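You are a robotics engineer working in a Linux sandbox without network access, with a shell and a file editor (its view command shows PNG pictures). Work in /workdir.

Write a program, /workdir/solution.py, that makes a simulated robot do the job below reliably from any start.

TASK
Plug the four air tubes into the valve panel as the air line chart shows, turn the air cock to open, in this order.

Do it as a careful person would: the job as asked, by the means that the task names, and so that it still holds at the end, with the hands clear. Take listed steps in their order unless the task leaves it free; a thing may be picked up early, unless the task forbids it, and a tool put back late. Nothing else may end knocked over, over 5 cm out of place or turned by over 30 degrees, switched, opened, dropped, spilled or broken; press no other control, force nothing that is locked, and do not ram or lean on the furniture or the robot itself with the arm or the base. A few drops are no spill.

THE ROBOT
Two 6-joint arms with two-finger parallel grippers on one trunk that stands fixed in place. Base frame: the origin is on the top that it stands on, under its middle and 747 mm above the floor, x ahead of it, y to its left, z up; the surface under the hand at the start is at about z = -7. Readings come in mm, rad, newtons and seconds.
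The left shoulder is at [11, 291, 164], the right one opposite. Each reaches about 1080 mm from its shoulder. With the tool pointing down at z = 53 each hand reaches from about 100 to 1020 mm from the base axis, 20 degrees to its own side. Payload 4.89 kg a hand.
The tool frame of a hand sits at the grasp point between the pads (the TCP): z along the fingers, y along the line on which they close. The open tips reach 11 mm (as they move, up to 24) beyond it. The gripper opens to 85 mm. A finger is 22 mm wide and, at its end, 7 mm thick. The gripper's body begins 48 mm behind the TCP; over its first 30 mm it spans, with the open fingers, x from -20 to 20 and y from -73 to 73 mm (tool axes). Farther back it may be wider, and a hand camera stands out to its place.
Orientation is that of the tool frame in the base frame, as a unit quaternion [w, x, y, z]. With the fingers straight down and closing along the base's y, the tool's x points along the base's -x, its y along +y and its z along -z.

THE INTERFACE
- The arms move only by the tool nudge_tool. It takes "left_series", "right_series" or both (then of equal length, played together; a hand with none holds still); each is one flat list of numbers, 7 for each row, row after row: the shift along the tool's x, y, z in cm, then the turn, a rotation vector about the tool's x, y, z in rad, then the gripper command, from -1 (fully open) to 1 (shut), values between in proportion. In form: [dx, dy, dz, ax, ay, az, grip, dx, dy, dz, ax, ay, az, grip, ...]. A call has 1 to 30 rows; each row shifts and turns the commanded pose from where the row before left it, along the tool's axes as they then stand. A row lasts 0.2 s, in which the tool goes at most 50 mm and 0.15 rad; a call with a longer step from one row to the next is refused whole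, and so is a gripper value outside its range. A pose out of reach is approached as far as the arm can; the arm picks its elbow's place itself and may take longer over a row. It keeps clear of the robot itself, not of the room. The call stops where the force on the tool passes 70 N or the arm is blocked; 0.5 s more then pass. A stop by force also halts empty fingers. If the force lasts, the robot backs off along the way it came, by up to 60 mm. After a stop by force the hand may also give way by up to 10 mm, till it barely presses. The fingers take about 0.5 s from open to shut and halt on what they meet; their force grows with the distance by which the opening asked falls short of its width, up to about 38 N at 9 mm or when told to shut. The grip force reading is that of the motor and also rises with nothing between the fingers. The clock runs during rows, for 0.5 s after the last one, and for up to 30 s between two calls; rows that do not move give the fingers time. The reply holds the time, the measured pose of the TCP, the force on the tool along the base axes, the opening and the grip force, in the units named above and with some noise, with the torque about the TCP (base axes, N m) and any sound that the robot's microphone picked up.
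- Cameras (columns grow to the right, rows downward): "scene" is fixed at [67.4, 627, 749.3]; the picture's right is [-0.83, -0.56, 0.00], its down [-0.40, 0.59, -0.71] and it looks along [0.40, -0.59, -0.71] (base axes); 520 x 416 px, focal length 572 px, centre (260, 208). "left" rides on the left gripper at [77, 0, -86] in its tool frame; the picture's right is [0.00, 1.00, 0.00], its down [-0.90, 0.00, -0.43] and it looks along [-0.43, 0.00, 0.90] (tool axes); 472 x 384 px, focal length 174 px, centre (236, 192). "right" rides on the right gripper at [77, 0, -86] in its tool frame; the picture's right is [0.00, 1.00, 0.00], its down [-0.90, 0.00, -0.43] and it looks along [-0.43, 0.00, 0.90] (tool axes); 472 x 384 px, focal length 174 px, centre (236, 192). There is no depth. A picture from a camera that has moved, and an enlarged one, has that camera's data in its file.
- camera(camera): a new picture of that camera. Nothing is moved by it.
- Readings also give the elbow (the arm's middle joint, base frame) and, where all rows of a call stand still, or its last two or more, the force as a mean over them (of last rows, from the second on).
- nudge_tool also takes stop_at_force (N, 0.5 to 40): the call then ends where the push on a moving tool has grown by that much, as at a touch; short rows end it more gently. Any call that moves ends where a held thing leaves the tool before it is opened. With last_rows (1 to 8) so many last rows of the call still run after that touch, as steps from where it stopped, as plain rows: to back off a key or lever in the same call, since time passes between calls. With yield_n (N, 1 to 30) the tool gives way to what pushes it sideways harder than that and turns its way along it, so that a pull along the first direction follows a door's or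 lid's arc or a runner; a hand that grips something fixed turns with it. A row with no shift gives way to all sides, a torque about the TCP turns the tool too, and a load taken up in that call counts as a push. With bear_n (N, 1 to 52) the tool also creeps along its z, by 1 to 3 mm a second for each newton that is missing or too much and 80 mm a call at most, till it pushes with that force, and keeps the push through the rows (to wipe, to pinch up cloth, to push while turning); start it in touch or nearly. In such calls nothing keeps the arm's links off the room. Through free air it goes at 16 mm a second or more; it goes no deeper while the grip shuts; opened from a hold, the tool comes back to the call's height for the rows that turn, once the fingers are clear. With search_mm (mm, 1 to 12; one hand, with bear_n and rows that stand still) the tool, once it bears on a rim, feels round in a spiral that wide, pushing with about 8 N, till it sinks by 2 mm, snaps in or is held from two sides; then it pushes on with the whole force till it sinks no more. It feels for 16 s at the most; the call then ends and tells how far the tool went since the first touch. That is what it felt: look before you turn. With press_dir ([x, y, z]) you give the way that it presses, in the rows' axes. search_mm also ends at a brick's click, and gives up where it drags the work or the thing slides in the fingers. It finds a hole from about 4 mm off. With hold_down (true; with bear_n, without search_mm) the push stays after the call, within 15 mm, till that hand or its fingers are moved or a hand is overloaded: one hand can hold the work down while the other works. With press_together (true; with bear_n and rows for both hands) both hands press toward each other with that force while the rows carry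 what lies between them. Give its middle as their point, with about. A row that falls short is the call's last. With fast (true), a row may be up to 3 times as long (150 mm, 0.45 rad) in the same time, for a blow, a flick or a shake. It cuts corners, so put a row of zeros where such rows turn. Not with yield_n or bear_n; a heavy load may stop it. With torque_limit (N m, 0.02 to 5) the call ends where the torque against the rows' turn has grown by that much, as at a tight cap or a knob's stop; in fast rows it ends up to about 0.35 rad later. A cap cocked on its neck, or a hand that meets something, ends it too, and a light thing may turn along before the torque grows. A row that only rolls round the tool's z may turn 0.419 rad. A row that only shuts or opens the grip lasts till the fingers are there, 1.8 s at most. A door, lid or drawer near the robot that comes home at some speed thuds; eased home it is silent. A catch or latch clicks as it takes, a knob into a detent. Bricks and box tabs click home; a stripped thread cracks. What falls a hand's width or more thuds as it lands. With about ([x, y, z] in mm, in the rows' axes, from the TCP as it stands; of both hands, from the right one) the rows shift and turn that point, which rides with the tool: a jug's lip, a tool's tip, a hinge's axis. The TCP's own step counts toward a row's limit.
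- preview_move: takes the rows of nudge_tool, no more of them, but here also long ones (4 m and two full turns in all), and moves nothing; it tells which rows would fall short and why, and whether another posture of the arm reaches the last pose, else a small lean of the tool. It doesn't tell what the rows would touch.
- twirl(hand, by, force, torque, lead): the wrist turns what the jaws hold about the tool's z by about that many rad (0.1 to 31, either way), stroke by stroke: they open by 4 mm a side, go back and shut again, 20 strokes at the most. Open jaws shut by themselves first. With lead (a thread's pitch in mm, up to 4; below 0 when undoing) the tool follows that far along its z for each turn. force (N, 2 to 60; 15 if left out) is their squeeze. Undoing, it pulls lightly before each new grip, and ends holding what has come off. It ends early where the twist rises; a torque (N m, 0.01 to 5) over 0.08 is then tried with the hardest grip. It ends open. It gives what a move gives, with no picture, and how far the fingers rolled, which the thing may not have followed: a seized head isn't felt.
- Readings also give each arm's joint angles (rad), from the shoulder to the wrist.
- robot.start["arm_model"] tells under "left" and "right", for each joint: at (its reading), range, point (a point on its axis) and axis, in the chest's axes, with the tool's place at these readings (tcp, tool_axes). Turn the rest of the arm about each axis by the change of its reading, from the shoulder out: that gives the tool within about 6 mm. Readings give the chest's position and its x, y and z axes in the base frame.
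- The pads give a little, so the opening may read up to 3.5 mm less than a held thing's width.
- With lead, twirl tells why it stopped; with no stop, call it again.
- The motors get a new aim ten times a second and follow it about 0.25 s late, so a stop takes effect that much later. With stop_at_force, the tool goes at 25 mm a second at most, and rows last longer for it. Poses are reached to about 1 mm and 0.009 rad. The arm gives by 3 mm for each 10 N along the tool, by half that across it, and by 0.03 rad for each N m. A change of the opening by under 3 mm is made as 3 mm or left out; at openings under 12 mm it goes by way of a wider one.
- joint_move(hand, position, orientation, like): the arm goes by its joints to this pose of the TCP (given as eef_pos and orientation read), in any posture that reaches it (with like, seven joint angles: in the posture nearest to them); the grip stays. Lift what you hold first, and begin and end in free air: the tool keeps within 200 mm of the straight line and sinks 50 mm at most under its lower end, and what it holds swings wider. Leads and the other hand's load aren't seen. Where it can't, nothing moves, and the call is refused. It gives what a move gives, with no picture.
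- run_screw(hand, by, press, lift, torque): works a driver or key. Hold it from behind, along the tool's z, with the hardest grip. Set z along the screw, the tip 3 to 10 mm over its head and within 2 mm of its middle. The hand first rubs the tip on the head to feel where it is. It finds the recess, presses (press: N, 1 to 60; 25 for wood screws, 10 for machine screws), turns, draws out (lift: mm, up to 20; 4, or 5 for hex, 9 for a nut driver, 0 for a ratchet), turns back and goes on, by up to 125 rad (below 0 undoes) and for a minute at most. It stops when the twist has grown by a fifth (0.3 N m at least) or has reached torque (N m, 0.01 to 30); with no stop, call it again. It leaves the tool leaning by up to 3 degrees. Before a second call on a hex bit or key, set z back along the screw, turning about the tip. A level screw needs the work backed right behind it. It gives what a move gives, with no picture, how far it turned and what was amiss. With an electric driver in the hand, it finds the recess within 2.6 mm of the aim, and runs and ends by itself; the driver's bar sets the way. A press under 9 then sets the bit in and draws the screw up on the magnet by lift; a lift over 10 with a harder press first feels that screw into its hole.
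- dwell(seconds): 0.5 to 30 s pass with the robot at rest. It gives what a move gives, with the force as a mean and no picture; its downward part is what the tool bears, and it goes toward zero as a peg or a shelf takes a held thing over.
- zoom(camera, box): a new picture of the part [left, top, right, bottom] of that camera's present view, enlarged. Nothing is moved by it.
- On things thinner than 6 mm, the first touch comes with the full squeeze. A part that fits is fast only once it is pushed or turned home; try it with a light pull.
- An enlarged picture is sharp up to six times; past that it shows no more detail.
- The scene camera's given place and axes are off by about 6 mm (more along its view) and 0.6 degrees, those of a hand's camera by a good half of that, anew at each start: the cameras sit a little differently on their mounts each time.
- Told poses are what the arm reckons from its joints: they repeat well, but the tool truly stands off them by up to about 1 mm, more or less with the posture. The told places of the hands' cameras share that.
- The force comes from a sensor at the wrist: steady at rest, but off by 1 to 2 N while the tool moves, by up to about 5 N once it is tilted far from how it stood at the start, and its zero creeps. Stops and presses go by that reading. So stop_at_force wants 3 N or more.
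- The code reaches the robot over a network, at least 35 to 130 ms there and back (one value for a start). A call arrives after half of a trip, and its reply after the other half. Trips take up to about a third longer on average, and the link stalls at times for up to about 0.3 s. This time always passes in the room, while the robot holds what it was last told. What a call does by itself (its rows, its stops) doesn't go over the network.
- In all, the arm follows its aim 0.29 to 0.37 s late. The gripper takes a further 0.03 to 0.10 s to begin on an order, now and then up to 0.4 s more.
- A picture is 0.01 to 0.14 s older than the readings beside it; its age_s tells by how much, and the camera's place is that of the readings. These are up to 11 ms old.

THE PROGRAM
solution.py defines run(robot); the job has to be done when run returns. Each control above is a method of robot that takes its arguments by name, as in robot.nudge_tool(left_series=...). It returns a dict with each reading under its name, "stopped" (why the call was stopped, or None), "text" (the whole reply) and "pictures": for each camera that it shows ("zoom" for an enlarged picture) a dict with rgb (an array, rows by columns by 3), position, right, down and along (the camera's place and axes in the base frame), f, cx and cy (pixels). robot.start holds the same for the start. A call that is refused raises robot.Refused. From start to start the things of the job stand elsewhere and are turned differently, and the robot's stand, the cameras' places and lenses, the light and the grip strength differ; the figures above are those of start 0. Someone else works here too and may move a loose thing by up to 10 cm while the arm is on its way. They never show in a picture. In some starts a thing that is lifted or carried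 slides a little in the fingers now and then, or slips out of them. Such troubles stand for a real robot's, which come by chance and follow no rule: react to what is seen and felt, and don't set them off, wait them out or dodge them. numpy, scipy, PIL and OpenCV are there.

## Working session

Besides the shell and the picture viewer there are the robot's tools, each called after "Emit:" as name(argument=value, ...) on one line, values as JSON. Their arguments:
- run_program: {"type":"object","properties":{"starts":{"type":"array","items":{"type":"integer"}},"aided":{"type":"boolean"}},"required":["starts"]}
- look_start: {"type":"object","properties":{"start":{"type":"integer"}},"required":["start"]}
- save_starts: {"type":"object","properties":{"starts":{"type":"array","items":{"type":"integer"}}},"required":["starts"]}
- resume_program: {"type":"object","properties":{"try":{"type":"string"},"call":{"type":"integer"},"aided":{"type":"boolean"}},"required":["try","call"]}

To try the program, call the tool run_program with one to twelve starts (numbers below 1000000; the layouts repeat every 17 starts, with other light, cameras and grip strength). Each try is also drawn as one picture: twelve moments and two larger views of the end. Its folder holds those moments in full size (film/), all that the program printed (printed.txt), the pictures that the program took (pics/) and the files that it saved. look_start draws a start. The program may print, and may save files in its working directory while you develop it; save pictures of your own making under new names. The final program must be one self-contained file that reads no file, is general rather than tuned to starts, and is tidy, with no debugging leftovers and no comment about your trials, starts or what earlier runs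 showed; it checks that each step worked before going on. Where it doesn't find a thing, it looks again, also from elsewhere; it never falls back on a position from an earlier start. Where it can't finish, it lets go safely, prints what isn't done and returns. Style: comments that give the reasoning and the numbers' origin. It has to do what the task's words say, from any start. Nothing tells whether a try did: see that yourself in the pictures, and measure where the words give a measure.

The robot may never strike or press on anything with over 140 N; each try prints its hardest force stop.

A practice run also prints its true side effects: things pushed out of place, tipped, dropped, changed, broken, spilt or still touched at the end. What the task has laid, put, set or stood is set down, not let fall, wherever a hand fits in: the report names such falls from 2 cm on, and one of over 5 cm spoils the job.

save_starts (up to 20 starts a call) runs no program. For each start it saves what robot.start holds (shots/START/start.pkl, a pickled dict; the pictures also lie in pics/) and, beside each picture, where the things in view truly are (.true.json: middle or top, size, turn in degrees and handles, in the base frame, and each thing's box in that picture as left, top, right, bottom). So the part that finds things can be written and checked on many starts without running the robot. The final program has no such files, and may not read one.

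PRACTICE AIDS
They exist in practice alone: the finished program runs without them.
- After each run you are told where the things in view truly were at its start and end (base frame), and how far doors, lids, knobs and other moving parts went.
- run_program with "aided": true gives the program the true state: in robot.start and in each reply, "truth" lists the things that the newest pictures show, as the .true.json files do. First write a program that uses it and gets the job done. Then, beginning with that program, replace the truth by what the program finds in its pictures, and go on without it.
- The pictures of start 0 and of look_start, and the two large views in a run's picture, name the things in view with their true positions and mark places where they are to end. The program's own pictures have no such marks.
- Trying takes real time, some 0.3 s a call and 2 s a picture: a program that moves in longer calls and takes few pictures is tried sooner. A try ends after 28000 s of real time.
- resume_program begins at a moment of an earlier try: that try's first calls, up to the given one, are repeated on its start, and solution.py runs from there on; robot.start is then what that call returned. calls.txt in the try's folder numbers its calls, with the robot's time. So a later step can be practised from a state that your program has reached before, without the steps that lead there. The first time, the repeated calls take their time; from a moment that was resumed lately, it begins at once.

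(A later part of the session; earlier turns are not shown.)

```bash
cd /workdir && cat src/p8_job.py src/dev_aid.py src/dev_log.py
```

```text
# --------------------------------------------------------------------------- the job

STILL = [[0] * 6] * 3
LEVER_GAP = 26.0    # 8 mm to spare on each side of the lever
OPEN_ENOUGH = 86.0  # its angle is read to about a degree
SPAN = 295.0    # how far from its port the free end of a half-plugged tube comes to lie


class Job:
    def __init__(self, robot):
        self.robot, self.room, self.readings = robot, Room(), dict(robot.start)
        self.hands = [Hand(name, robot, self.readings, self.room) for name in ("left", "right")]
        self.hands[0].other, self.hands[1].other = self.hands[::-1]
        self.hand = self.hands[0]   # whose turn it is
        self.wiring = None
        self.misses = []            # (plug, hand) of picks that came to nothing

    def take_turn(self, hand):
        """Make way for this hand."""
        hand.other.park()
        self.hand = hand
        return hand

    # ---- getting to know the place

    def rise(self):
        """Straight up from wherever the hands start, over all that stands on the table, then to rest."""
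        for hand in self.hands:
            pose = hand.pose
            hand.reach(Pose(np.array([*pose.p[:2], hand.rest.p[2]]), pose.R), hand.rest, within=10)

    def find_panel(self):
        for hand, eye in ((self.hands[0], (260, 30, 470)), (self.hands[1], (260, -60, 520)),
                          (self.hands[0], (330, 200, 560))):
            self.take_turn(hand)
            eye = np.array(eye, float)
            if hand.go_to_first(hand.eye_pose(eye, eye * [1, 1, 0], yaw, 0) for yaw in (0, 20, -20)):
                self.room.panel = find_plate(hand.snap(), self.room.table)
                if self.room.panel:
                    return
        raise Setback("the valve panel was not found")

    def find_chart(self):
        """The chart stands beyond the tubes and faces the panel.  Gives the picture that showed it."""
        panel = self.room.panel
        target = panel.place((330, 0, 40))
        for hand, aside in itertools.product((self.hand, self.hand.other), (0, -110, 110)):
            self.take_turn(hand)
            eye = panel.place((60, aside, 400))
            if hand.go_to_first(hand.eye_pose(eye, target, panel.yaw + yaw, 5) for yaw in (0, 20, -20)):
                picture = hand.snap(target, 300)
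                found = read_chart(picture, self.room)
                if found:
                    self.room.chart, self.wiring = found
                    return picture
        raise Setback("the air line chart was not found")

    def sight_ports(self, hand, names, yaw, lean, sightings, reach):
        """Look at these ports between the open fingers, the sight leaning toward the camera's side."""
        panel = self.room.panel
        target = np.mean([panel.ports[name] for name in names], 0)
        poses = []
        for distance, swing, part in itertools.product((190, 220), (0, 20, -20, 40, -40), (1, 0.5)):
            bearing_ = panel.yaw + yaw + swing
            sight = np.cos(np.radians(part * lean)) * UP - np.sin(np.radians(part * lean)) * level(bearing_)
            poses.append(hand.eye_pose(target + distance * sight, target, bearing_, 22))
        if not hand.go_to_first(poses):
            return
        picture = hand.snap(target, 80)
        for name in names:
            pixel = find_ring(picture, panel.ports[name], reach, panel.scale)
            if pixel is not None:
                sightings.append((picture, name, pixel))

    def measure_ports(self):
        """Place the ports to a fraction of a mm.  A camera sits some mm off its told place, so
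        each hand looks from several sides, which tells its mount apart from the ports' places."""
        sightings = []
        for hand, cylinder in zip(self.hands, ("AB", "CD")):
            self.take_turn(hand)
            views = [("1234", 50, 0), ("1234", -20, -18), ("1234", -95, 15), (cylinder, -130, 10), ("1234", -170, 35)]
            for i, (names, yaw, lean) in enumerate(views):
                self.sight_ports(hand, names, hand.side * yaw, lean, sightings, 14 if i < 2 else 12)
                if sightings:
                    self.room.panel, miss = fit_panel(self.room.panel, sightings, self.hands)
        note("ports", len(sightings), miss.max().round(2), miss.mean().round(2), self.room.panel.scale)
        self.room.table = self.room.panel.origin[2] - Panel.MOUTH_HEIGHT * self.room.panel.scale

    # ---- finding plugs

    def survey(self, round_):
        """Sights of the table between the panel and the chart from two places; each round has others."""
        hand, panel = self.hand, self.room.panel
        hand.gap = FULL_GAP
        eyes = [((110, 110, 400), (220, -110, 380)), ((230, 200, 380), (100, -200, 400)),
                ((30, 40, 400), (280, -40, 380))][round_ % 3]
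        sights = []
        for eye in sorted(map(panel.place, eyes), key=lambda e: np.linalg.norm(e - hand.pose.p)):
            target = panel.place((170, panel.local(eye)[1], -50))
            if hand.go_to_first(hand.eye_pose(eye + rise * UP, target, panel.yaw + yaw, 4)
                                for rise in (0, 60) for yaw in (0, 20, -20)):
                sights += [Sight(hand.snap(panel.place((170, aside, -50)), 230), self.room) for aside in (210, -210)]
        return sights

    def loose_plugs(self, sights):
        plugs = []
        for colour in COLOURS:
            wanted = len(self.free_ports(colour))
            if wanted and sights:
                seated = [self.room.panel.ports[port] + Plug.HALF * UP for port in self.room.seated]
                plugs += [plug for plug, _ in find_plugs(sights, colour)
                          if all(np.linalg.norm(plug.centre - at) > 15 for at in seated)][:wanted]
        return plugs

    def look_closely(self, hand, plug):
        """Measure the plug from the side and from between the fingers.  Ends just over it."""
        grip, _ = self.best_grip(hand, plug)
        yaw, panel = hand.angles(grip)[0], self.room.panel
        views = [np.cos(lean) * UP + side * np.sin(lean) * level(yaw + 90)
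                 for lean in np.radians([30, 18]) for side in (1, -1)]
        # The panel should be neither in front of the plug nor behind it.
        views.sort(key=lambda v: -min(9, panel.distance(plug.centre + np.outer(np.arange(-20, 70, 5), v)).min()))
        hand.gap = FULL_GAP
        sights = []
        if hand.go_to_first(hand.eye_pose(plug.centre + distance * view, plug.centre, yaw + swing, 15)
                            for view in views for distance in (260, 320) for swing in (0, 30, -30)):
            sights.append(Sight(hand.snap(plug.centre, 50), self.room))
        hand.gap = PICK_GAP
        hand.travel(shifted(grip, 60 * UP), shifted(grip, 25 * UP))
        sights.append(Sight(hand.snap(plug.centre, 42), self.room))
        found, fit = fit_plug(plug, sights, any_way=False)
        if fit < 0.85:
            found, fit = max([(found, fit)] + find_plugs(sights, plug.colour), key=lambda f: f[1])
        note("close", round(fit, 2), (found.centre - plug.centre).round(1), round(crowding(found, sights), 2), TRUTH(found))
        if fit < 0.72 or sights[-1].filled(found) < 0.7:
            raise Setback(f"the {plug.colour} plug is not where it was seen")
        return found

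    # ---- choosing

    def free_ports(self, colour):
        return [port for port in self.wiring[colour] if port not in self.room.seated]

    def port_for(self, plug, plugs):
        """The end that lies to the left goes into the left one of its two ports."""
        ports, left = self.free_ports(plug.colour), self.room.panel.axes[:, 1]
        partners = [other for other in plugs if other.colour == plug.colour and other is not plug]
        outward = plug.centre - partners[0].centre if partners else plug.nose
        return ports[0] if outward @ left > 0 else ports[-1]

    def best_grip(self, hand, plug):
        """The first grip with room to spare, else the least tight; and the room it leaves."""
        grips = plug.grips(self.room.table)
        spare = np.min([hand.clearance(shifted(stacked(grips), z * UP), PICK_GAP, True) for z in (0, 30, 60)], 0)
        best = np.argmax(np.minimum(spare, 6) - 0.01 * np.arange(len(grips)))
        return grips[best], spare[best]

    def best_seat(self, hand, held, port, grip):
        """The pose that sets a held plug on the port's mouth, the hand leaning toward the chart, away
        from the other ports and their tubes; the room it leaves; and how far the hand turns to it."""
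        panel = self.room.panel
        outward = 1 if port == self.wiring[held.colour][0] else -1     # away from the tube's other port
        seats = [held.upright_at(panel.ports[port], panel.yaw + 180 + outward * swing)
                 for swing in (15, 25, 5, -5, 35, -15, -25, 45, -35)]
        poses = stacked(seats)
        away = unit(poses.R[..., 2] * [-1, -1, 0])
        spare = np.min([hand.clearance(shifted(poses, offset), FREE_GAP, True)
                        for offset in (-13 * UP, 25 * UP, 30 * UP + 80 * away)], 0)
        # Turning the long way round would wind the tube about the fingers.
        turns = np.abs([hand.angles(seat)[0] - hand.angles(grip)[0] for seat in seats])
        spare = np.minimum(spare, 175 - turns)
        best = np.argmax(np.minimum(spare, 6) - 0.01 * np.arange(len(seats)))
        return seats[best], spare[best], turns[best]

    def options(self, plugs, sights):
        """(merit, plug, hand, port) for each way to go on, the best first."""
        panel = self.room.panel
        loose = {colour for colour in COLOURS if len(self.free_ports(colour)) == 2}
        under = {colour: loose & set().union(*(s.lying_across(colour) for s in sights)) for colour in loose}
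        ports = [self.port_for(plug, plugs) for plug in plugs]
        ease = []   # of taking each plug with each hand
        for plug, port in zip(plugs, ports):
            ease.append({})
            for hand in self.hands:
                grip, spare = self.best_grip(hand, plug)
                _, spare_there, turns = self.best_seat(hand, plug.in_tool(grip), port, grip)
                spare = min(spare, spare_there)
                misses = sum(np.linalg.norm(plug.centre - missed.centre) < 12 and (1 if by is hand else 0.6)
                             for missed, by in self.misses)
                if spare > 0:
                    ease[-1][hand] = (min(spare, 6) - 6 - 40 * crowding(plug, sights) - 35 * misses
                                      - 0.3 * max(0, turns - 110) + 3 * (hand.side * plug.nose @ panel.axes[:, 1] > 0))
        options = []
        for plug, port, hands in zip(plugs, ports, ease):
            # Near tubes go first, for the far ones are drawn across their places.
            merit = -0.05 * panel.local(plug.centre)[0]
            partners = [(other, e) for other, e in zip(plugs, ease) if other.colour == plug.colour and other is not plug]
            if plug.colour not in loose:
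                merit += 60     # finish a tube before the next is laid over it
            else:
                # A tube that lies on top of this one would be carried along.
                merit -= 45 * len(under[plug.colour]) + 15 * (not partners)
                for other, other_ease in partners:
                    # The other end stays put, or is drawn in to the length that the arching tube spans.
                    span = panel.local(other.centre)[:2] - Panel.PORTS[port]
                    length = np.linalg.norm(span)
                    lands = (Panel.PORTS[port] + span * min(1, SPAN / length))[0]
                    merit -= 0.3 * max(0, 110 - lands) + 0.04 * abs(length - SPAN)
                    if length < SPAN + 30:
                        merit += max([-30, *other_ease.values()])
            options += [(merit + e + (hand is self.hand), plug, hand, port) for hand, e in hands.items()]
        return sorted(options, key=lambda option: -option[0])

    # ---- plugging in

    def pick(self, hand, plug):
        """Grip the plug and lift it a little; gives it in the tool's frame."""
        plug = self.look_closely(hand, plug)
        grip, spare = self.best_grip(hand, plug)
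        if spare < 0:
            raise Setback(f"no room for the {hand.name} hand at the {plug.colour} plug")
        over = shifted(grip, 16 * UP)
        if hand.off_by(over) > 20:
            hand.reach(shifted(hand.pose, 25 * UP), shifted(grip, 50 * UP), step=20)
        hand.reach(over, step=10, twist=4, within=0.8)
        # A plug that lies flat is taken as low as can be: down to the table, then just off it.
        flat = (grip.p + grip.R @ PAD_CORNER)[2] < self.room.table + 2
        for _ in range(3):
            touch = hand.move(shifted(grip, -5 * flat * UP), step=2, stop_at_force=5)["stopped"]
            note("descent", bool(touch), flat, round(hand.pose.p[2] - grip.p[2], 1))
            if not touch or hand.pose.p[2] - grip.p[2] < 2.2:
                break
            # A finger stands on a tube beside the plug: opening sweeps that tube aside.
            hand.set_gap(PICK_GAP + 22)
            hand.reach(shifted(grip, 16 * UP), step=10)
            hand.set_gap(PICK_GAP)
        else:
            raise Setback(f"the fingers find no room beside the {plug.colour} plug")
        if touch or flat:
            hand.move(shifted(hand.pose, 1.2 * UP) if touch else grip)
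        self.taken_from = hand.pose
        held = plug.in_tool(hand.pose)
        held = Plug(held.colour, held.centre * [1, 0, 1], unit(held.nose * [1, 0, 1]))    # the jaws centre it
        hand.set_gap(0)
        self.check_hold(hand)
        hand.reach(shifted(hand.pose, 50 * UP), step=15)
        self.check_hold(hand)
        return held

    @staticmethod
    def check_hold(hand):
        if not 11.5 < hand.opening < 15.5:
            raise Setback(f"the {hand.name} hand holds no plug (opening {hand.opening} mm)")

    def push_home(self, hand, held, seat):
        """Feel for the bore and push; tells whether the plug clicked in."""
        # Push fits take up to 45 N, but much less keeps the plug from sliding in the fingers.
        for force, search in ((32, 6), (52, 2)):
            reply = hand.send(STILL, bear_n=force, search_mm=search, press_dir=held.nose.tolist())
            off = hand.pose.p - seat.p
            note("push", force, reply.get("heard"), reply.get(f"the {hand.name} tool went since the first touch"),
                 round(-off[2], 1), round(off @ unit(seat.R[:, 2] * [-1, -1, 0]), 1), round(off @ seat.R[:, 1], 1), (reply["stopped"] or "")[28:70])
            if "snap" in str(reply.get("heard")):
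                return True
            if off[2] > -4:
                break
        return False

    def plug_in(self, hand, held, port):
        seat, _, _ = self.best_seat(hand, held, port, hand.pose)
        away = unit(seat.R[:, 2] * [-1, -1, 0])
        hand.travel(shifted(seat, 30 * UP + 80 * away), step=25)
        self.check_hold(hand)
        hand.reach(shifted(seat, 20 * UP), shifted(seat, 6 * UP), step=15, within=0.6)
        self.check_hold(hand)
        hand.snap(held.in_room(hand.pose).tip, 28)
        note("hover", TRUTH(held.in_room(hand.pose), hand.pose))
        if not self.push_home(hand, held, seat):
            raise Setback(f"the {held.colour} plug did not click into port {port}")
        self.room.seated[port] = held.colour
        hand.leash = None
        hand.set_gap(FREE_GAP)
        pose = hand.pose
        hand.reach(shifted(pose, -30 * pose.R[:, 2]), shifted(pose, 40 * UP + 90 * away), step=20)

    def recover(self, hand):
        """After a setback: lay down what the hand holds where it was taken, let go and rise."""
        if hand.gap == 0 and hand.opening > 4 and hand.off_by(self.taken_from) > 5:
            hand.move(shifted(hand.pose, 30 * UP), step=10)
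            hand.travel(shifted(self.taken_from, 50 * UP), step=25)
            hand.move(self.taken_from, step=4, stop_at_force=5)
        hand.leash = None
        if hand.gap < FULL_GAP:
            hand.set_gap(PICK_GAP + 8)
            hand.move(shifted(hand.pose, 60 * UP), step=20)

    def connect_tubes(self):
        blind = setbacks = 0
        while len(self.room.seated) < len(Panel.PORTS):
            sights = self.survey(blind)
            plugs = self.loose_plugs(sights)
            options = self.options(plugs, sights)
            note("seen", [(p.colour[0], *self.room.panel.local(p.centre)[:2].round().astype(int).tolist(), round(p.tilt)) for p in plugs])
            if not options:
                blind += 1
                if blind > 3:
                    raise Setback("no loose plug was found where a hand can take it")
                continue
            blind = 0
            merit, plug, hand, port = options[0]
            note("next", plug.colour, round(merit), hand.name, port)
            self.take_turn(hand)
            try:
                held = self.pick(hand, plug)
                anchors = set(self.wiring[plug.colour]) & set(self.room.seated)
                hand.leash = self.room.panel.ports[anchors.pop()] if anchors else None
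                self.plug_in(hand, held, port)
            except Setback as setback:
                note("SETBACK", setback)
                self.misses.append((plug, hand))
                self.recover(hand)
                setbacks += 1
                if setbacks > 5:
                    raise

    # ---- the air cock

    def see_cock(self, hand):
        """The cock's axis and its lever's angle."""
        panel = self.room.panel
        near = panel.place(Panel.COCK)
        hand.gap = FULL_GAP
        for height in (240, 300, 360):
            if hand.go_to_first(hand.eye_pose(near + height * UP, near, panel.yaw + yaw, inward)
                                for yaw in (45, 0, 90, 135, -45, 180, -90, -135) for inward in (12, 0)):
                found = find_cock(hand.snap(near, 85), panel)
                if found:
                    return found
        raise Setback("the air cock was not found")

    def lever_grip(self, axis, angle, flip, slant):
        """The pose that holds the lever amid its sleeve.  The fingers lean in the lever's plane."""
        way = self.room.panel.yaw + angle
        R = attitude(way + 180 * flip, slant * (1 - 2 * flip))
        return Pose(axis - 45 * level(way) - 13 * R[:, 2], R)

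    def best_lever_grip(self, axis, angle):
        """The hand, and its way of holding the lever, with room all the way round."""
        ways = list(itertools.product((0, 15, 30, -15, 42), self.hands[::-1], (0, 1)))
        spare = []
        for slant, hand, flip in ways:
            poses = [self.lever_grip(axis, a, flip, slant) for a in np.linspace(angle, 93, 12)]
            sweep = abs(hand.angles(poses[-1])[0] - hand.angles(poses[0])[0])
            poses += [shifted(poses[i], 60 * UP) for i in (0, -1)]
            spare.append(min(hand.clearance(stacked(poses), LEVER_GAP, True).min(), 150 - sweep))
        best = np.argmax(np.minimum(spare, 6) - 0.01 * np.arange(len(ways)))
        note("cock", best, np.round(spare))
        if spare[best] < -2:
            raise Setback("neither hand has room to turn the air cock")
        return ways[best]

    def open_cock(self):
        _, hand, _ = self.best_lever_grip(self.room.panel.place(Panel.COCK), 0)
        axis, angle = self.see_cock(self.take_turn(hand))
        if angle < OPEN_ENOUGH:
            slant, hand, flip = self.best_lever_grip(axis, angle)
            grip = self.lever_grip(axis, angle, flip, slant)
            self.take_turn(hand).gap = LEVER_GAP
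            hand.travel(shifted(grip, 60 * UP), shifted(grip, 30 * UP))
            hand.reach(grip, step=5, stop_at_force=8)
            hand.set_gap(0)
            note("lever", hand.opening, hand.read("force"), hand.off_by(grip))
            if not 7 < hand.opening < 12:
                raise Setback("the fingers did not close on the lever")
            # The arm gives under a stiff lever, so it is led a little past its stop at 90.
            for low, high in ((angle, max(angle, 80)), (max(angle, 80), 93)):
                r = hand.move(*(self.lever_grip(axis, a, flip, slant) for a in np.linspace(low, high, int((high - low) / 4) + 2)[1:]))
                note("turn", hand.opening, hand.read("force"), hand.read("torque"), r["stopped"], r.get("heard"))
                if r["stopped"]:
                    break
            hand.set_gap(LEVER_GAP)
            hand.reach(shifted(hand.pose, 60 * UP), step=20)
            angle = self.see_cock(hand)[1]
        note("angle", angle)
        if angle < OPEN_ENOUGH:
            raise Setback(f"the air cock stands at {angle:.0f} of 90 degrees")


def note(*a): open('notes.txt','a').write(' '.join(map(str,(len(ROBOT.log)-1,*a)))+'\n')
def TRUTH(p,pose=None):
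    T=ROBOT.truth or []; out=[]
    for t in T:
        if t['name']==p.colour+' air plug':
            c=np.array(t['centre']); tube=[u for u in T if u['name']==p.colour+' air tube']
            if not tube: continue
            n=unit(c-min((np.array(k) for k in tube[0]['corners']),key=lambda k:np.linalg.norm(k-c))); out.append((c-3.3*n,n,t['tilt']))
    if not out: return ''
    c,n,t=min(out,key=lambda q:np.linalg.norm(q[0]-p.centre)); d=c-p.centre
    if pose is not None:
        away=unit(pose.R[:,2]*[-1,-1,0]); return f'true-model away {d@away:.1f} side {d@pose.R[:,1]:.1f} up {d[2]:.1f} tilt {t} nose.away {np.degrees(n@away):.0f}'
    return f'err {np.linalg.norm(d):.1f} dz {d[2]:.1f} ang {np.degrees(np.arccos(n@p.nose)):.0f}'
def run(robot):
    global ROBOT
    robot=ROBOT=Logged(robot)
    try:
        job=Job(robot); job.rise(); job.find_panel(); pic=job.find_chart(); job.measure_ports()
        job.room.chart=read_chart(pic.remount(pic.hand.mount),job.room)[0]
        job.connect_tubes()
        job.open_cock(); job.hand.park()
    except Setback as e: note('GAVE UP',e); print('GAVE UP',e); job.hand.snap()
    finally: robot.save()


# ---- development only: log every call and reply
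import pickle as _pk, time as _time, traceback as _tb
class Logged:
    def __init__(s, robot):
        s._r = robot; s.start = robot.start; s.Refused = robot.Refused; s.log = [('start', {}, robot.start)]; s.t0 = _time.time(); s.truth = robot.start.get('truth')
    def __getattr__(s, name):
        f = getattr(s._r, name)
        def call(**k):
            r = f(**k); s.log.append((name, k, r))
            if r.get('truth') is not None: s.truth = r['truth']
            return r
        return call
    def save(s):
        _pk.dump(s.log, open('log.pkl', 'wb')); print('real time', round(_time.time() - s.t0), 'cpu', round(_time.process_time()))
```

```bash
cd /workdir && cat src/p3_panel.py src/p4_chart.py src/p5_plug.py src/p6_sight.py src/p7_cock.py
```

```text
# --------------------------------------------------------------------------- finding the panel

def ramp(x, zero, one):
    return np.clip((x - zero) / (one - zero), 0, 1)


def hue_and_saturation(rgb):
    hsv = cv2.cvtColor(cv2.GaussianBlur(rgb.astype(np.float32) / 255, (0, 0), 0.6), cv2.COLOR_RGB2HSV)
    return hsv[..., 0], hsv[..., 1], hsv[..., 2]


def plate_orange(rgb):
    hue, saturation, value = hue_and_saturation(rgb)
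    return ramp(np.abs(wrap(hue - 15)), 18, 12) * ramp(saturation, 0.5, 0.62) * ramp(value, 0.12, 0.2)


def find_plate(picture, table):
    """The panel, to some mm, by matching its orange plate with the grey parts left out."""
    step, z = 3.0, table + 6
    orange = (2 * plate_orange(picture.rgb) - 0.6) * picture.unhidden()
    grid = level_grid(np.array([picture.at[0], picture.at[1], z]), 420, 600, step)
    seen = picture.sample(orange.astype(np.float32), grid)
    around = level_grid(np.zeros(3), 270, 390, step)
    best = (0.0, None)
    for yaw in np.arange(-45, 45.1, 1.5):   # its labels face the robot
        q = around @ turn(UP, yaw)
        inside = [box_distance(q[..., :2], *np.array(b, float)[:, :2])
                  for b in (Panel.PLATE, Panel.BLOCK, *Panel.CYLINDERS)]
        model = np.where((inside[0] < 0) & (np.min(inside[1:], 0) > 0), 1.0, -1.0 * (inside[0] < 15))
        match = cv2.matchTemplate(seen, model.astype(np.float32), cv2.TM_CCORR) / np.abs(model).sum()
        i, j = np.unravel_index(match.argmax(), match.shape)
        if match[i, j] > best[0]:
            best = (match[i, j], Panel(grid[i, j] - around[0, 0] + (Panel.MOUTH_HEIGHT - 6) * UP, yaw))
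    return best[1] if best[0] > 0.3 else None


def find_ring(picture, near, reach, scale):
    """The pixel at the middle of the port's bright rim within `reach` mm of `near`, or None."""
    step, radius = 0.25, Panel.RING_RADIUS * scale
    grid = level_grid(near, reach + 8, reach + 8, step)
    # In the logarithm of brightness the rim stands out as much in shade as in light.
    patch = picture.sample(np.log(picture.rgb.astype(np.float32).mean(2) + 25), grid, np.nan)
    angles = np.linspace(0, 2 * np.pi, 24, endpoint=False)
    spokes = np.stack([np.cos(angles), np.sin(angles)], -1) / step
    n = int(8 / step)

    def around(r):
        return np.array([patch[n + i:len(patch) - n + i, n + j:len(patch) - n + j]
                         for i, j in np.round(r * spokes).astype(int)])

    rim = around(radius)
    # The collet outside the rim is always dark; the bore inside may catch the light.
    ridge = np.minimum(rim - around(radius + 1.5), rim - around(radius - 1.3) + 0.1)
    score = np.nan_to_num(np.sort(np.nan_to_num(ridge, nan=-1), 0)[3:12].mean(0))
    if score.max() < 0.12:
        return None
    middle = np.array(np.unravel_index(score.argmax(), score.shape), float) + n
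    radii = radius + np.linspace(-0.9, 0.9, 19)
    for _ in range(3):
        profile = ndimage.map_coordinates(np.nan_to_num(patch), (middle + radii[:, None, None] * spokes).T, order=1)
        weight = np.maximum(profile - 0.5 * (profile.max(1) + profile[:, [0, -1]].max(1))[:, None], 0) + 1e-6
        off = (weight * radii).sum(1) / weight.sum(1)
        middle += 2 * ((off - off.mean())[:, None] * spokes).mean(0)
    return picture.project(grid[0, 0] + step * np.array([*middle, 0]))


def fit_panel(panel, sightings, hands):
    """Fit the panel, each of its ports and both cameras' mounts to rings seen from many
    sides, as (picture, port name, pixel).  Gives the panel and the misses in mm."""
    sigma = np.array([3.5] * 3 + [0.35] * 3)    # how far a camera is said to sit off its mount

    def unpack(x):
        return Panel(x[:3], x[3], x[4] / 100, x[17:].reshape(-1, 2)), x[5:17].reshape(2, 6)

    def misses(x):
        trial, mounts = unpack(x)
        for picture in {s[0] for s in sightings}:
            picture.remount(mounts[hands.index(picture.hand)])
        return np.array([(picture.project(trial.ports[name]) - pixel)
                         * np.linalg.norm(trial.ports[name] - picture.at) / picture.f
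                         for picture, name, pixel in sightings])

    def residuals(x):
        # Told poses are good to about 0.4 mm; the height is held loosely until two views fix it;
        # the ports keep to their rows but may be spaced otherwise along them.
        return np.concatenate([misses(x).ravel() / 0.4, (x[5:17].reshape(2, 6) / sigma).ravel(),
                               [(x[2] - panel.origin[2]) / 10, (x[4] - 100) / 6],
                               (x[17:].reshape(-1, 2) / [1.0, 3.0]).ravel()])

    start = np.concatenate([panel.origin, [panel.yaw, 100 * panel.scale], *(h.mount for h in hands), np.zeros(16)])
    x = least_squares(residuals, start, loss="soft_l1", f_scale=2.0).x
    fitted, mounts = unpack(x)
    for hand, mount in zip(hands, mounts):
        hand.mount = mount
    return fitted, np.linalg.norm(misses(x), axis=1)


# --------------------------------------------------------------------------- reading the chart

# Hue and its tolerance, and the saturation at which a pixel counts half.  The table's own colour
# is warm, with a saturation of up to 0.4: red and yellow must exceed that, blue and green need not.
COLOURS = {"blue": (218, 24, 0.3), "yellow": (43, 17, 0.57), "red": (2, 18, 0.53), "green": (134, 30, 0.27)}


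def colour_maps(picture):
    """For each of the tubes' colours, how clearly each pixel has it (0 to 1)."""
    hue, saturation, value = hue_and_saturation(picture.rgb)
    lit = ramp(value, 0.07, 0.13)
    return {colour: (lit * ramp(np.abs(wrap(hue - middle)), within + 4, within - 4)
                     * ramp(saturation, pale - 0.07, pale + 0.07)).astype(np.float32)
            for colour, (middle, within, pale) in COLOURS.items()}


def peaks(image, least, size):
    """Indices of the local maxima that reach `least`, the highest first."""
    found = np.argwhere((image >= least) & (image == ndimage.maximum_filter(image, size)))
    return found[np.argsort(-image[tuple(found.T)])]


def read_chart(picture, room):
    """The chart and its wiring, {colour: (port, port)}, or None.

    It draws the ports as a row of eight dots in the panel's own order, each in the colour of
    its tube.  Any two dots are tried as the row's ends, which fixes the card's place and size."""
    names = list(Panel.PORTS)
    along, up = np.array([0.403, 0.247, 0.111, 0.037, -0.037, -0.111, -0.247, -0.403]), 0.449
    size = 4.0 * picture.f / 420   # a quarter of a dot, in pixels
    free = picture.unhidden()
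    dots = [cv2.GaussianBlur(m * free, (0, 0), size) - cv2.GaussianBlur(m * free, (0, 0), 3 * size)
            for m in colour_maps(picture).values()]
    pixels = peaks(np.max(dots, 0), 0.25, int(4 * size) | 1)[:60, ::-1]
    dots = np.stack([ndimage.maximum_filter(d, 3) for d in dots], -1)
    feet, height = picture.on_level(pixels, room.table), picture.at[2] - room.table
    best = (0.25, None)
    for i, j in itertools.permutations(range(len(pixels)), 2):
        span = np.linalg.norm(feet[i] - feet[j])
        width = span / (2 * along[0] + up * Chart.HEIGHT * span / height)
        yaw = bearing(feet[i] - feet[j]) - 90
        if not 330 < width < 520 or abs(wrap(yaw - room.panel.yaw)) > 50:
            continue
        middle = picture.on_level(pixels[[i, j]], room.table + up * Chart.HEIGHT * width).mean(0)
        chart = Chart(middle - up * width * (Chart.RIDGE * level(yaw) + Chart.HEIGHT * UP), yaw, width)
        seen = picture.sample(dots, chart.on_face(along, up))
        wiring = {colour: tuple(n for n, s in zip(names, seen) if s.argmax() == k)
                  for k, colour in enumerate(COLOURS)}
        # Each tube joins a valve (a digit) to a cylinder (a letter).
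        if seen.max(1).min() > best[0] and all(sorted(map(str.isdigit, w)) == [False, True] for w in wiring.values()):
            best = (seen.max(1).min(), (chart, wiring))
    return best[1]


# --------------------------------------------------------------------------- plugs

PICK_GAP = 18.5     # 2.5 mm to spare on each side of a plug, and narrow between other tubes
FREE_GAP = 21.0     # enough to let go of a plug, and clear of the next port's
PAD_CORNER = np.array([-PAD_HALF_WIDTH, 0, tip_reach(13)])     # the lowest, as the hand leans to pick


class Plug(namedtuple("Plug", "colour centre nose")):
    """A plug: the middle of its coloured body, and the way its metal nipple points."""

    RADIUS, HALF, NIPPLE = 6.65, 11.2, 12.0
    # Points of its coloured outline, as (along the axis, aside, toward the rim's bulge): the body's
    # sides and front rim, then the collar behind it (radius 5, to -16) and the tube (radius 3).
    OUTLINE = np.array([(along, side * aside, out) for side in (-1, 1) for along, aside, out in (
        (-8, 6.65, 0), (-4, 6.65, 0), (0, 6.65, 0), (3, 6.65, 0), (6, 6.65, 0), (9, 6.65, 0),
        (11.2, 5.2, 4.1), (11.2, 4.0, 5.3), (11.2, 2.5, 6.2), (11.2, 0.8, 6.6),
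        (-10.5, 5.9, -3.1), (-14, 5, 0), (-15.9, 4.1, -2.9), (-20, 3, 0), (-24, 3, 0), (-28, 3, 0), (-32, 3, 0))])

    @property
    def tip(self):
        return self.centre + (self.HALF + self.NIPPLE) * self.nose

    @property
    def tilt(self):
        return np.degrees(np.arcsin(-self.nose[2]))

    def grips(self, table):
        """Tool poses that hold it, the best first.  A pad's corner reaches just past the plug's
        underside, and a little behind its middle, so that the fingers end short of the port."""
        spins = (0, 30, -30, 60, -60, 90, -90, 135, -135, 180) if self.tilt > 55 else (0,)
        poses = []
        for spin, slant in itertools.product(spins, (45, 37, 53, 30)):
            R = turn(self.nose, spin) @ attitude(bearing(self.nose) + 180, slant - self.tilt)
            corner = self.centre - 2.5 * self.nose + 6.5 * np.cross(self.nose, R[:, 1])
            corner[2] = max(corner[2], table + 0.7)
            poses.append(Pose(corner - R @ PAD_CORNER, R))
        return poses

    def in_tool(self, pose):
        return Plug(self.colour, (self.centre - pose.p) @ pose.R, self.nose @ pose.R)

    def in_room(self, pose):
        return Plug(self.colour, pose.p + pose.R @ self.centre, pose.R @ self.nose)

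    def upright_at(self, mouth, yaw):
        """For a plug given in the tool's frame: the pose that sets it nose down on this point."""
        R = attitude(yaw, -45)
        R = Rotation.align_vectors([-UP], [R @ self.nose])[0].as_matrix() @ R
        return Pose(mouth - R @ self.tip, R)


# --------------------------------------------------------------------------- finding plugs

class Sight:
    """What one picture shows of the tubes: for each colour, how deep each pixel lies inside it."""

    def __init__(self, picture, room):
        self.picture, self.room = picture, room
        # The chart's drawing has the tubes' colours, the panel's orange and brass two of them.
        free = picture.unhidden() & ~picture.shade([room.chart.on_face([-0.5, 0.5, 0.5, -0.5], [0.09, 0.09, 1, 1])])
        off_panel = ~picture.shade(room.panel.solids(1.5))
        self.clear = {colour: free & off_panel if colour in ("red", "yellow") else free for colour in COLOURS}
        self.maps = {colour: m * self.clear[colour] for colour, m in colour_maps(picture).items()}
        self.outlines = {}
        self.mm = (picture.at[2] - room.table) / max(-picture.axes[2, 2], 0.5) / picture.f    # a pixel, on the table

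    def outline(self, colour):
        """Two layers: the signed distance (pixels) into the colour, and 1 where an edge of it would show."""
        if colour not in self.outlines:
            fine = cv2.resize(self.maps[colour], None, fx=2, fy=2, interpolation=cv2.INTER_LINEAR) > 0.5
            # Highlights leave streaks without colour, some 2 mm wide.
            size = int(5 / self.mm) | 1
            fine = cv2.morphologyEx(fine.astype(np.uint8), cv2.MORPH_CLOSE,
                                    cv2.getStructuringElement(cv2.MORPH_ELLIPSE, (size, size)))
            holes, _ = ndimage.label(fine == 0)
            fine[(np.bincount(holes.ravel()) < 20 * size ** 2)[holes]] = 1
            inside, outside = (cv2.distanceTransform(m, cv2.DIST_L2, cv2.DIST_MASK_PRECISE) for m in (fine, 1 - fine))
            depth = cv2.resize(np.clip(inside - outside, -200, 200) / 2, None, fx=0.5, fy=0.5,
                               interpolation=cv2.INTER_AREA)
            others = np.max([m for name, m in self.maps.items() if name != colour], 0) > 0.5
            known = ndimage.binary_erosion(self.clear[colour] & ~others, iterations=2)
            self.outlines[colour] = np.dstack([depth, known]).astype(np.float32)
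        return self.outlines[colour]

    def lumps(self, colour):
        """Pixels amid patches of the colour as thick as a plug.  A tube is half as thick."""
        depth = self.outline(colour)[..., 0] * self.mm
        found = peaks(cv2.GaussianBlur(np.maximum(depth, 0), (0, 0), 3 / self.mm), 2.7, int(16 / self.mm) | 1)
        return [at[::-1] for at in found if 4.2 < depth[tuple(at)] < 12][:8]

    def lying_across(self, colour):
        """The colours that fill a break in this colour's tube: those tubes lie on top of it."""
        labels, _ = ndimage.label(self.maps[colour] > 0.5, np.ones((3, 3)))
        areas = np.bincount(labels.ravel())[1:] * self.mm ** 2
        pieces = [np.argwhere(labels == k + 1) for k in np.argsort(-areas)[:6] if areas[k] > 50]
        across = set()
        for a, b in itertools.combinations(pieces, 2):
            apart, nearest = cKDTree(a).query(b)
            if apart.min() * self.mm < 60:
                line = np.linspace(a[nearest[apart.argmin()]], b[apart.argmin()], 12)[2:-2].round().astype(int)
                across |= {other for other, m in self.maps.items()
                           if other != colour and m[tuple(line.T)].mean() > 0.4}
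        return across

    def clutter(self, points, colour):
        """1 where another tube or something black (the hose) shows at these points; nan where they are hidden."""
        brightness = cv2.GaussianBlur(self.picture.rgb.max(2).astype(np.float32), (0, 0), 2 / self.mm)
        things = np.max([m for name, m in self.maps.items() if name != colour]
                        + [ramp(brightness / np.median(brightness), 0.36, 0.28).astype(np.float32)], 0)
        things[~self.clear["blue"]] = np.nan
        return self.picture.sample(things, points, np.nan)

    def filled(self, plug):
        """The part of the plug's body that shows its colour.  The plug may be a stack of many."""
        centre, nose = plug.centre[..., None, :], plug.nose[..., None, :]
        across = unit(np.cross(nose, centre - self.picture.at))
        along, aside = np.array(list(itertools.product((-8, -4, 0, 4, 8), (-4.5, 0, 4.5)))).T[..., None]
        depth = self.picture.sample(self.outline(plug.colour), centre + along * nose + aside * across)[..., 0]
        return (depth > 0).mean(-1)

    def misfit(self, plug):
        """For points on the plug's outline: how far (mm) they lie inside its colour, and their weights.
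        The plug may be a stack of many."""
        centre, nose = plug.centre[..., None, :], plug.nose[..., None, :]
        view = centre - self.picture.at
        across = unit(np.cross(nose, view))
        facing = (unit(view) * nose).sum(-1, keepdims=True)
        # An end's rim is on the outline with the half that appears to bulge away from the body.
        bulge = np.cross(across, nose) * -np.sign(facing)
        along, aside, out = Plug.OUTLINE.T[..., None]
        depth, known = np.moveaxis(self.picture.sample(
            self.outline(plug.colour), centre + along * nose + aside * across + out * bulge), -1, 0)
        # Where the plug faces the camera, its nipple hides the middle of the front rim.
        behind_nipple = (facing < -0.15) & (along > 0) & (np.abs(aside) < 3.6)
        # Seen at a slant, the body covers the first of what is behind it.
        covered = (aside ** 2 < 25.5) & (along < 0) & (
            (-Plug.HALF - along) * np.sqrt(1 - facing ** 2) < (Plug.RADIUS - np.abs(aside) / 2 + out) * np.abs(facing))
        pixels = self.picture.project(centre + across) - self.picture.project(centre)
        return depth / np.linalg.norm(pixels, axis=-1), known * ~(behind_nipple | covered)[..., 0]


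def fit_plug(guess, sights, any_way=True):
    """The plug whose outline best fits these sights, starting from a guess; and how well it fits (0 to 1)."""
    table = sights[0].room.table

    def match(plug):
        fits = [sight.misfit(plug) for sight in sights]
        good = sum((w * ramp(np.abs(d), 2.6, 0.7)).sum(-1) for d, w in fits)
        # What is hidden counts neither way, but half an outline is too little to go by.  Seen
        # end on, a plug is a mere disc that fits any lump, so a steep one must fit better.
        part = good / np.maximum(sum(w.sum(-1) for _, w in fits), len(Plug.OUTLINE))
        return part * np.max([sight.filled(plug) for sight in sights], 0) - 0.12 * plug.nose[..., 2] ** 2

    def unpack(x):
        return Plug(guess.colour, x[:3], unit(x[3:6]))

    def refine(start):
        weights = [sight.misfit(start)[1] for sight in sights]

        def residuals(x):
            # x[6]: how much thicker it looks than it is.  Short of a second view, it lies on the table.
            plug = unpack(x)
            return np.concatenate([w * (sight.misfit(plug)[0] - x[6]) for sight, w in zip(sights, weights)] + [[
                10 * (np.linalg.norm(x[3:6]) - 1), 2 * x[6], 0.03 * (x[2] - table - Plug.RADIUS), 0.5 * x[5]]])

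        steps = np.diag([0.4] * 3 + [0.03] * 3 + [0.2])     # wide enough to ride over the pixels' steps
        return unpack(least_squares(
            residuals, [*start.centre, *start.nose, 0.0],
            lambda x: np.column_stack([(residuals(x + d) - residuals(x - d)) / (2 * d.sum()) for d in steps]),
            loss="cauchy", f_scale=1.0, x_scale=steps.diagonal(), max_nfev=15).x)

    starts = [guess]
    if any_way:
        noses = np.array([np.cos(tilt) * level(way) - np.sin(tilt) * UP for tilt in np.radians([0, 25, 50, 75, -25])
                          for way in np.arange(0, 360, 15.0)])
        tries = Plug(guess.colour, np.concatenate([guess.centre + s * noses for s in (-3, 0, 3)]), np.tile(noses, (3, 1)))
        score = match(tries)
        if score.max() < 0.35:
            return guess, 0.0
        best = {*np.argsort(-score)[:2], np.argmax(score * (tries.nose[:, 2] == 0))}
        starts = [Plug(guess.colour, tries.centre[i], tries.nose[i]) for i in best]
    best = refine(max(map(refine, starts), key=match))
    return best, float(match(best))


def find_plugs(sights, colour):
    """All plugs of this colour that the sights show, with how well each fits, the best first."""
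    table = sights[0].room.table
    rays = [(sight.picture.at, sight.picture.ray(pixel)) for sight in sights for pixel in sight.lumps(colour)]
    places = []
    for (a, u), (b, v) in itertools.combinations(rays, 2):
        if np.linalg.norm(a - b) > 30 and u @ v < 0.995:
            s, t = np.linalg.lstsq(np.column_stack([u, -v]), b - a, rcond=None)[0]
            if np.linalg.norm(a + s * u - b - t * v) < 8 and -5 < a[2] + s * u[2] - table < 200:
                places.append((a + s * u + b + t * v) / 2)
    places += [a + u * (table + Plug.RADIUS - a[2]) / u[2] for a, u in rays]
    found = []
    for place in places:
        if all(np.linalg.norm(place - plug.centre) > 10 for plug, _ in found):
            plug, fit = fit_plug(Plug(colour, place, UP), sights)
            if fit > 0.7 and plug.centre[2] > table:
                found.append((plug, fit))
    found.sort(key=lambda f: -f[1])
    return [(plug, fit) for i, (plug, fit) in enumerate(found)
            if all(np.linalg.norm(plug.centre - better.centre) > 20 for better, _ in found[:i])]


def crowding(plug, sights):
    """How much of the table under either fingertip is taken by other things (0 to 1)."""
    table = sights[0].room.table
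    ahead = level(bearing(plug.nose))
    sides = np.array([level_grid(np.array([*plug.centre[:2], table + 4]) - 2.5 * ahead
                                 + side * (PICK_GAP + PAD_THICKNESS) / 2 * np.cross(UP, ahead),
                                 6, PAD_THICKNESS / 2, 1.0, turn(UP, bearing(ahead))) for side in (-1, 1)])
    # What is low shows there from every side; what hangs above it does not.
    seen = np.fmin.reduce([sight.clutter(sides, plug.colour) for sight in sights])
    plate = sights[0].room.panel.distance(sides) < 0
    # The fingers stay over the tubes if the plug is raised by as much as they are thick.
    raised = ramp(plug.centre[2] - table - Plug.RADIUS, 5, 9)
    return np.maximum(np.nan_to_num(seen), plate).mean((1, 2)).max() * (1 - 0.8 * raised)


# --------------------------------------------------------------------------- finding the air cock

def find_cock(picture, panel):
    """From a picture taken right above it: the cock's axis, at the lever's height, and the
    lever's angle (0 is shut, across the pipe; 90 is open).  None if they don't show."""
    step = 0.4
    grid = level_grid(panel.place(Panel.COCK) + 5 * UP, 22, 22, step)
    # The head of the axis is a grey disc, 14 across, amid brass and orange.
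    grey = ramp(picture.sample(hue_and_saturation(picture.rgb)[1], grid, 1.0), 0.6, 0.4).astype(np.float32)
    radius = np.linalg.norm(level_grid(np.zeros(3), 10, 10, step), axis=-1)
    disc, around = radius < 6.5, (radius > 7.5) & (radius < 10)
    match = cv2.matchTemplate(grey, (disc / disc.sum() - around / around.sum()).astype(np.float32), cv2.TM_CCORR)
    if match.max() < 0.4:
        return None
    head = grid[tuple(np.add(np.unravel_index(match.argmax(), match.shape), len(radius) // 2))]
    # The red sleeve differs little from the plate, but does so along both of its straight edges.
    angles = np.arange(-15, 105.1, 0.5)
    way, across = level(panel.yaw + 180 + angles)[:, None], level(panel.yaw + 270 + angles)[:, None]
    middle = head + way * np.linspace(*Panel.LEVER, 24)[:, None]
    rgb = cv2.GaussianBlur(picture.rgb.astype(np.float32), (0, 0), 1.0)
    edges = []
    for side in (-1, 1):
        inner, outer = (picture.sample(rgb, middle + side * aside * across) for aside in (3.3, 6.2))
        edges.append(np.linalg.norm(inner - outer, axis=-1) / np.linalg.norm(inner + outer + 1, axis=-1))
    score = ndimage.uniform_filter1d(np.minimum(np.minimum(*edges), 0.08).mean(1), 5)
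    if score.max() < 0.035:
        return None
    best = score > 0.9 * score.max()
    return head - 5 * UP, float(np.median(angles[best]))
```

```bash
cd /workdir && cat rep.py off.py t_cock.py mo.py; ls -la runs/012_start*/ | head -80; nproc; free -g
```

```text
import sys,glob,re
# rep.py prefix [full]
for d in sorted(glob.glob(f'runs/{sys.argv[1]}*'),key=lambda d:int(d.split('start')[-1])):
    try: L=open(d+'/notes.txt').read().split('\n')
    except: print(d,'no notes'); continue
    print('==',d,' '.join(''.join([w[2][0],w[4][0].upper(),w[5]])+f'({w[3]})' for w in map(str.split,L) if len(w)>5 and w[1]=='next'))
    for i,l in enumerate(L):
        w=l.split()
        if len(w)<2: continue
        odd=(w[1] in('SETBACK','GAVE','angle','NOTE') or (w[1]=='push' and (w[3]!='snap' or w[2]!='32')) or (w[1]=='descent' and w[2]=='True' and float(w[4])>1)
             or (w[1]=='close' and (float(w[2])<.85 or ('err' in w and float(w[w.index('err')+1])>2.5)))
             or (w[1]=='hover' and len(w)>9 and (max(abs(float(w[k])) for k in(4,6,8))>2.2 or int(w[10])>5)))
        if odd or len(sys.argv)>2: print('   ',l[:170])
import glob,pickle,sys,json
for f in sorted(glob.glob('src/p[0-9]_*.py')): exec(compile(open(f).read(),f,'exec'))
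class FH:
    def __init__(s,gap=85,mount=None): s.gap=gap; s.mount=np.zeros(6) if mount is None else np.array(mount)
def load(d):
    log=pickle.load(open(d+'/log.pkl','rb')); pics=[]; gap={'left':85,'right':85}
    for n,k,r in log:
        for h in gap:
            if h+'_opening' in r: gap[h]=r[h+'_opening']
        if n in('camera','zoom') and k['camera']!='scene':
            p=Picture(list(r['pictures'].values())[0],FH(gap[k['camera']])); p.name=k['camera']; p.truth=r.get('truth'); pics.append(p)
    return log,pics
def truth0(s):
    T={}
    for f in glob.glob(f'shots/{s%17}/pics/*.true.json'):
        for t in json.load(open(f))['things']: T[(t['name'],tuple(t['centre']))]=t
    return list(T.values())

def setup(d):
    """room and calibrated pictures of a logged run"""
    log,pics=load(d); room=Room(); room.panel=find_plate(pics[0],room.table)
    hands=[FH(),FH()]
    for p in pics: p.hand=hands[p.name=='right']
    ci=[i for i in (1,2,3) if read_chart(pics[i],room)][0]
    sight=[]; views=[p for p in pics[ci+1:] if 250<p.f<600][:0]
    k=ci+1
    if d.startswith('runs/008'): k=5
    for i,p in enumerate(pics[k:k+10]):
        p.remount(p.hand.mount); c=p.on_level(p.centre,room.panel.origin[2]); a=room.panel.local(c)[1]
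        for n in ('AB' if a>90 else 'CD' if a<-90 else '1234'):
            px=find_ring(p,room.panel.ports[n],14,room.panel.scale)
            if px is not None: sight.append((p,n,px))
        if sight: room.panel,miss=fit_panel(room.panel,sight,hands)
    for p in pics: p.remount(p.hand.mount)
    room.table=room.panel.origin[2]-Panel.MOUTH_HEIGHT*room.panel.scale
    room.chart=read_chart(pics[ci],room)[0]
    return log,pics,room,k+10
def true_plugs(T):
    out=[]
    for t in T or []:
        if t['name'].endswith('air plug'):
            col=t['name'].split()[0]; c=np.array(t['centre']); tube=[u for u in T if u['name']==col+' air tube']
            if not tube: continue
            back=min((np.array(k) for k in tube[0]['corners']),key=lambda k:np.linalg.norm(k-c))
            n=unit(c-back); out.append(Plug(col,c-3.3*n,n))
    return out
def err(p,T):
    c=[q for q in T if q.colour==p.colour]
    if not c: return 'none'
    q=min(c,key=lambda q:np.linalg.norm(q.centre-p.centre)); d=p.centre-q.centre; a=unit(np.cross(UP,q.nose))
    return f'{d@q.nose:5.1f} {d@a:5.1f} {d[2]:5.1f} yaw {wrap(bearing(p.nose)-bearing(q.nose)):4.0f} tilt {p.tilt:4.0f}/{q.tilt:3.0f}'
from off import *
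for d in sys.argv[1:]:
    log,pics,room,k=setup(d); T=[t for r in log for t in r[2].get('truth',[]) if t['name']=='air cock']
    piv=np.array(T[0]['pivot']); print(d,'model err',room.panel.local(room.panel.place(Panel.COCK))-room.panel.local(piv))
    for p in pics[k:]:
        if np.linalg.norm((p.at-piv)[:2])<25 and p.f>300:
            r=find_cock(p,room.panel); print(r and ((r[0]-piv).round(1),r[1]),[t['now'] for t in p.truth if t['name']=='air cock'])
import sys,cv2,numpy as np
# mo.py out cols scale files...
out,cols,sc=sys.argv[1],int(sys.argv[2]),float(sys.argv[3]); fs=sys.argv[4:]
W,H=int(472*sc),int(384*sc); ims=[]
for f in fs:
    i=cv2.imread(f); k=min(W/i.shape[1],H/i.shape[0]); i=cv2.resize(i,(int(i.shape[1]*k),int(i.shape[0]*k)),interpolation=cv2.INTER_CUBIC if k>1 else cv2.INTER_AREA)
    c=np.zeros((H,W,3),np.uint8); c[:i.shape[0],:i.shape[1]]=i
    cv2.putText(c,f.split('/')[-1][:-4],(4,14),0,.45,(255,0,255),1); ims.append(c)
while len(ims)%cols: ims.append(ims[0]*0)
cv2.imwrite(out,np.vstack([np.hstack(ims[i:i+cols]) for i in range(0,len(ims),cols)]))
runs/012_start1/:
total 16168
drwxr-xr-x  2 agent agent     4096 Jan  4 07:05 .
drwxr-xr-x 24 agent agent     4096 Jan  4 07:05 ..
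-rw-r--r--  1 agent agent     1088 Jan  1  1970 calls.txt
-rw-r--r--  1 agent agent  1422295 Jan  1  1970 film.png
-rw-r--r--  1 agent agent 15035091 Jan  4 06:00 log.pkl
-rw-r--r--  1 agent agent      957 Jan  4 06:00 notes.txt
-rw-r--r--  1 agent agent      154 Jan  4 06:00 printed.txt
-rw-r--r--  1 agent agent    70979 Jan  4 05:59 solution.py

runs/012_start11/:
total 30324
drwxr-xr-x  2 agent agent     4096 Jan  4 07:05 .
drwxr-xr-x 24 agent agent     4096 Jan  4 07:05 ..
-rw-r--r--  1 agent agent     2713 Jan  1  1970 calls.txt
-rw-r--r--  1 agent agent  1448973 Jan  1  1970 film.png
-rw-r--r--  1 agent agent 29507090 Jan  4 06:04 log.pkl
-rw-r--r--  1 agent agent     2264 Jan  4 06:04 notes.txt
-rw-r--r--  1 agent agent      181 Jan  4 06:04 printed.txt
-rw-r--r--  1 agent agent    70979 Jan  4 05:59 solution.py

runs/012_start12/:
total 34036
drwxr-xr-x  2 agent agent     4096 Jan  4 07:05 .
drwxr-xr-x 24 agent agent     4096 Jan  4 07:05 ..
-rw-r--r--  1 agent agent     2897 Jan  1  1970 calls.txt
-rw-r--r--  1 agent agent  1408564 Jan  1  1970 film.png
-rw-r--r--  1 agent agent 33346899 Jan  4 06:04 log.pkl
-rw-r--r--  1 agent agent     2232 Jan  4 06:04 notes.txt
-rw-r--r--  1 agent agent       78 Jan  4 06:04 printed.txt
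-rw-r--r--  1 agent agent    70979 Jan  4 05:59 solution.py

runs/012_start3/:
total 1468
drwxr-xr-x  2 agent agent    4096 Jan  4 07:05 .
drwxr-xr-x 24 agent agent    4096 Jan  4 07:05 ..
-rw-r--r--  1 agent agent    4928 Jan  1  1970 calls.txt
-rw-r--r--  1 agent agent 1404823 Jan  1  1970 film.png
-rw-r--r--  1 agent agent    3728 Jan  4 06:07 notes.txt
-rw-r--r--  1 agent agent      78 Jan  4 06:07 printed.txt
-rw-r--r--  1 agent agent   70979 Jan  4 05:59 solution.py

runs/012_start6/:
total 1456
drwxr-xr-x  2 agent agent    4096 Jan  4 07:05 .
drwxr-xr-x 24 agent agent    4096 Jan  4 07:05 ..
-rw-r--r--  1 agent agent    4099 Jan  1  1970 calls.txt
-rw-r--r--  1 agent agent 1390377 Jan  1  1970 film.png
-rw-r--r--  1 agent agent    3812 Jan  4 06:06 notes.txt
-rw-r--r--  1 agent agent      73 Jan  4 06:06 printed.txt
-rw-r--r--  1 agent agent   70979 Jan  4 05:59 solution.py

runs/012_start9/:
total 40740
drwxr-xr-x  2 agent agent     4096 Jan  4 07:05 .
drwxr-xr-x 24 agent agent     4096 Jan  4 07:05 ..
-rw-r--r--  1 agent agent     4227 Jan  1  1970 calls.txt
-rw-r--r--  1 agent agent  1475629 Jan  1  1970 film.png
-rw-r--r--  1 agent agent 40139288 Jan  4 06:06 log.pkl
-rw-r--r--  1 agent agent     3170 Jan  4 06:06 notes.txt
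-rw-r--r--  1 agent agent       21 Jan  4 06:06 printed.txt
-rw-r--r--  1 agent agent    70979 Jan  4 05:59 solution.py
2
               total        used        free      shared  buff/cache   available
Mem:               3           0           3           0           0           3
Swap:              0           0           0
```

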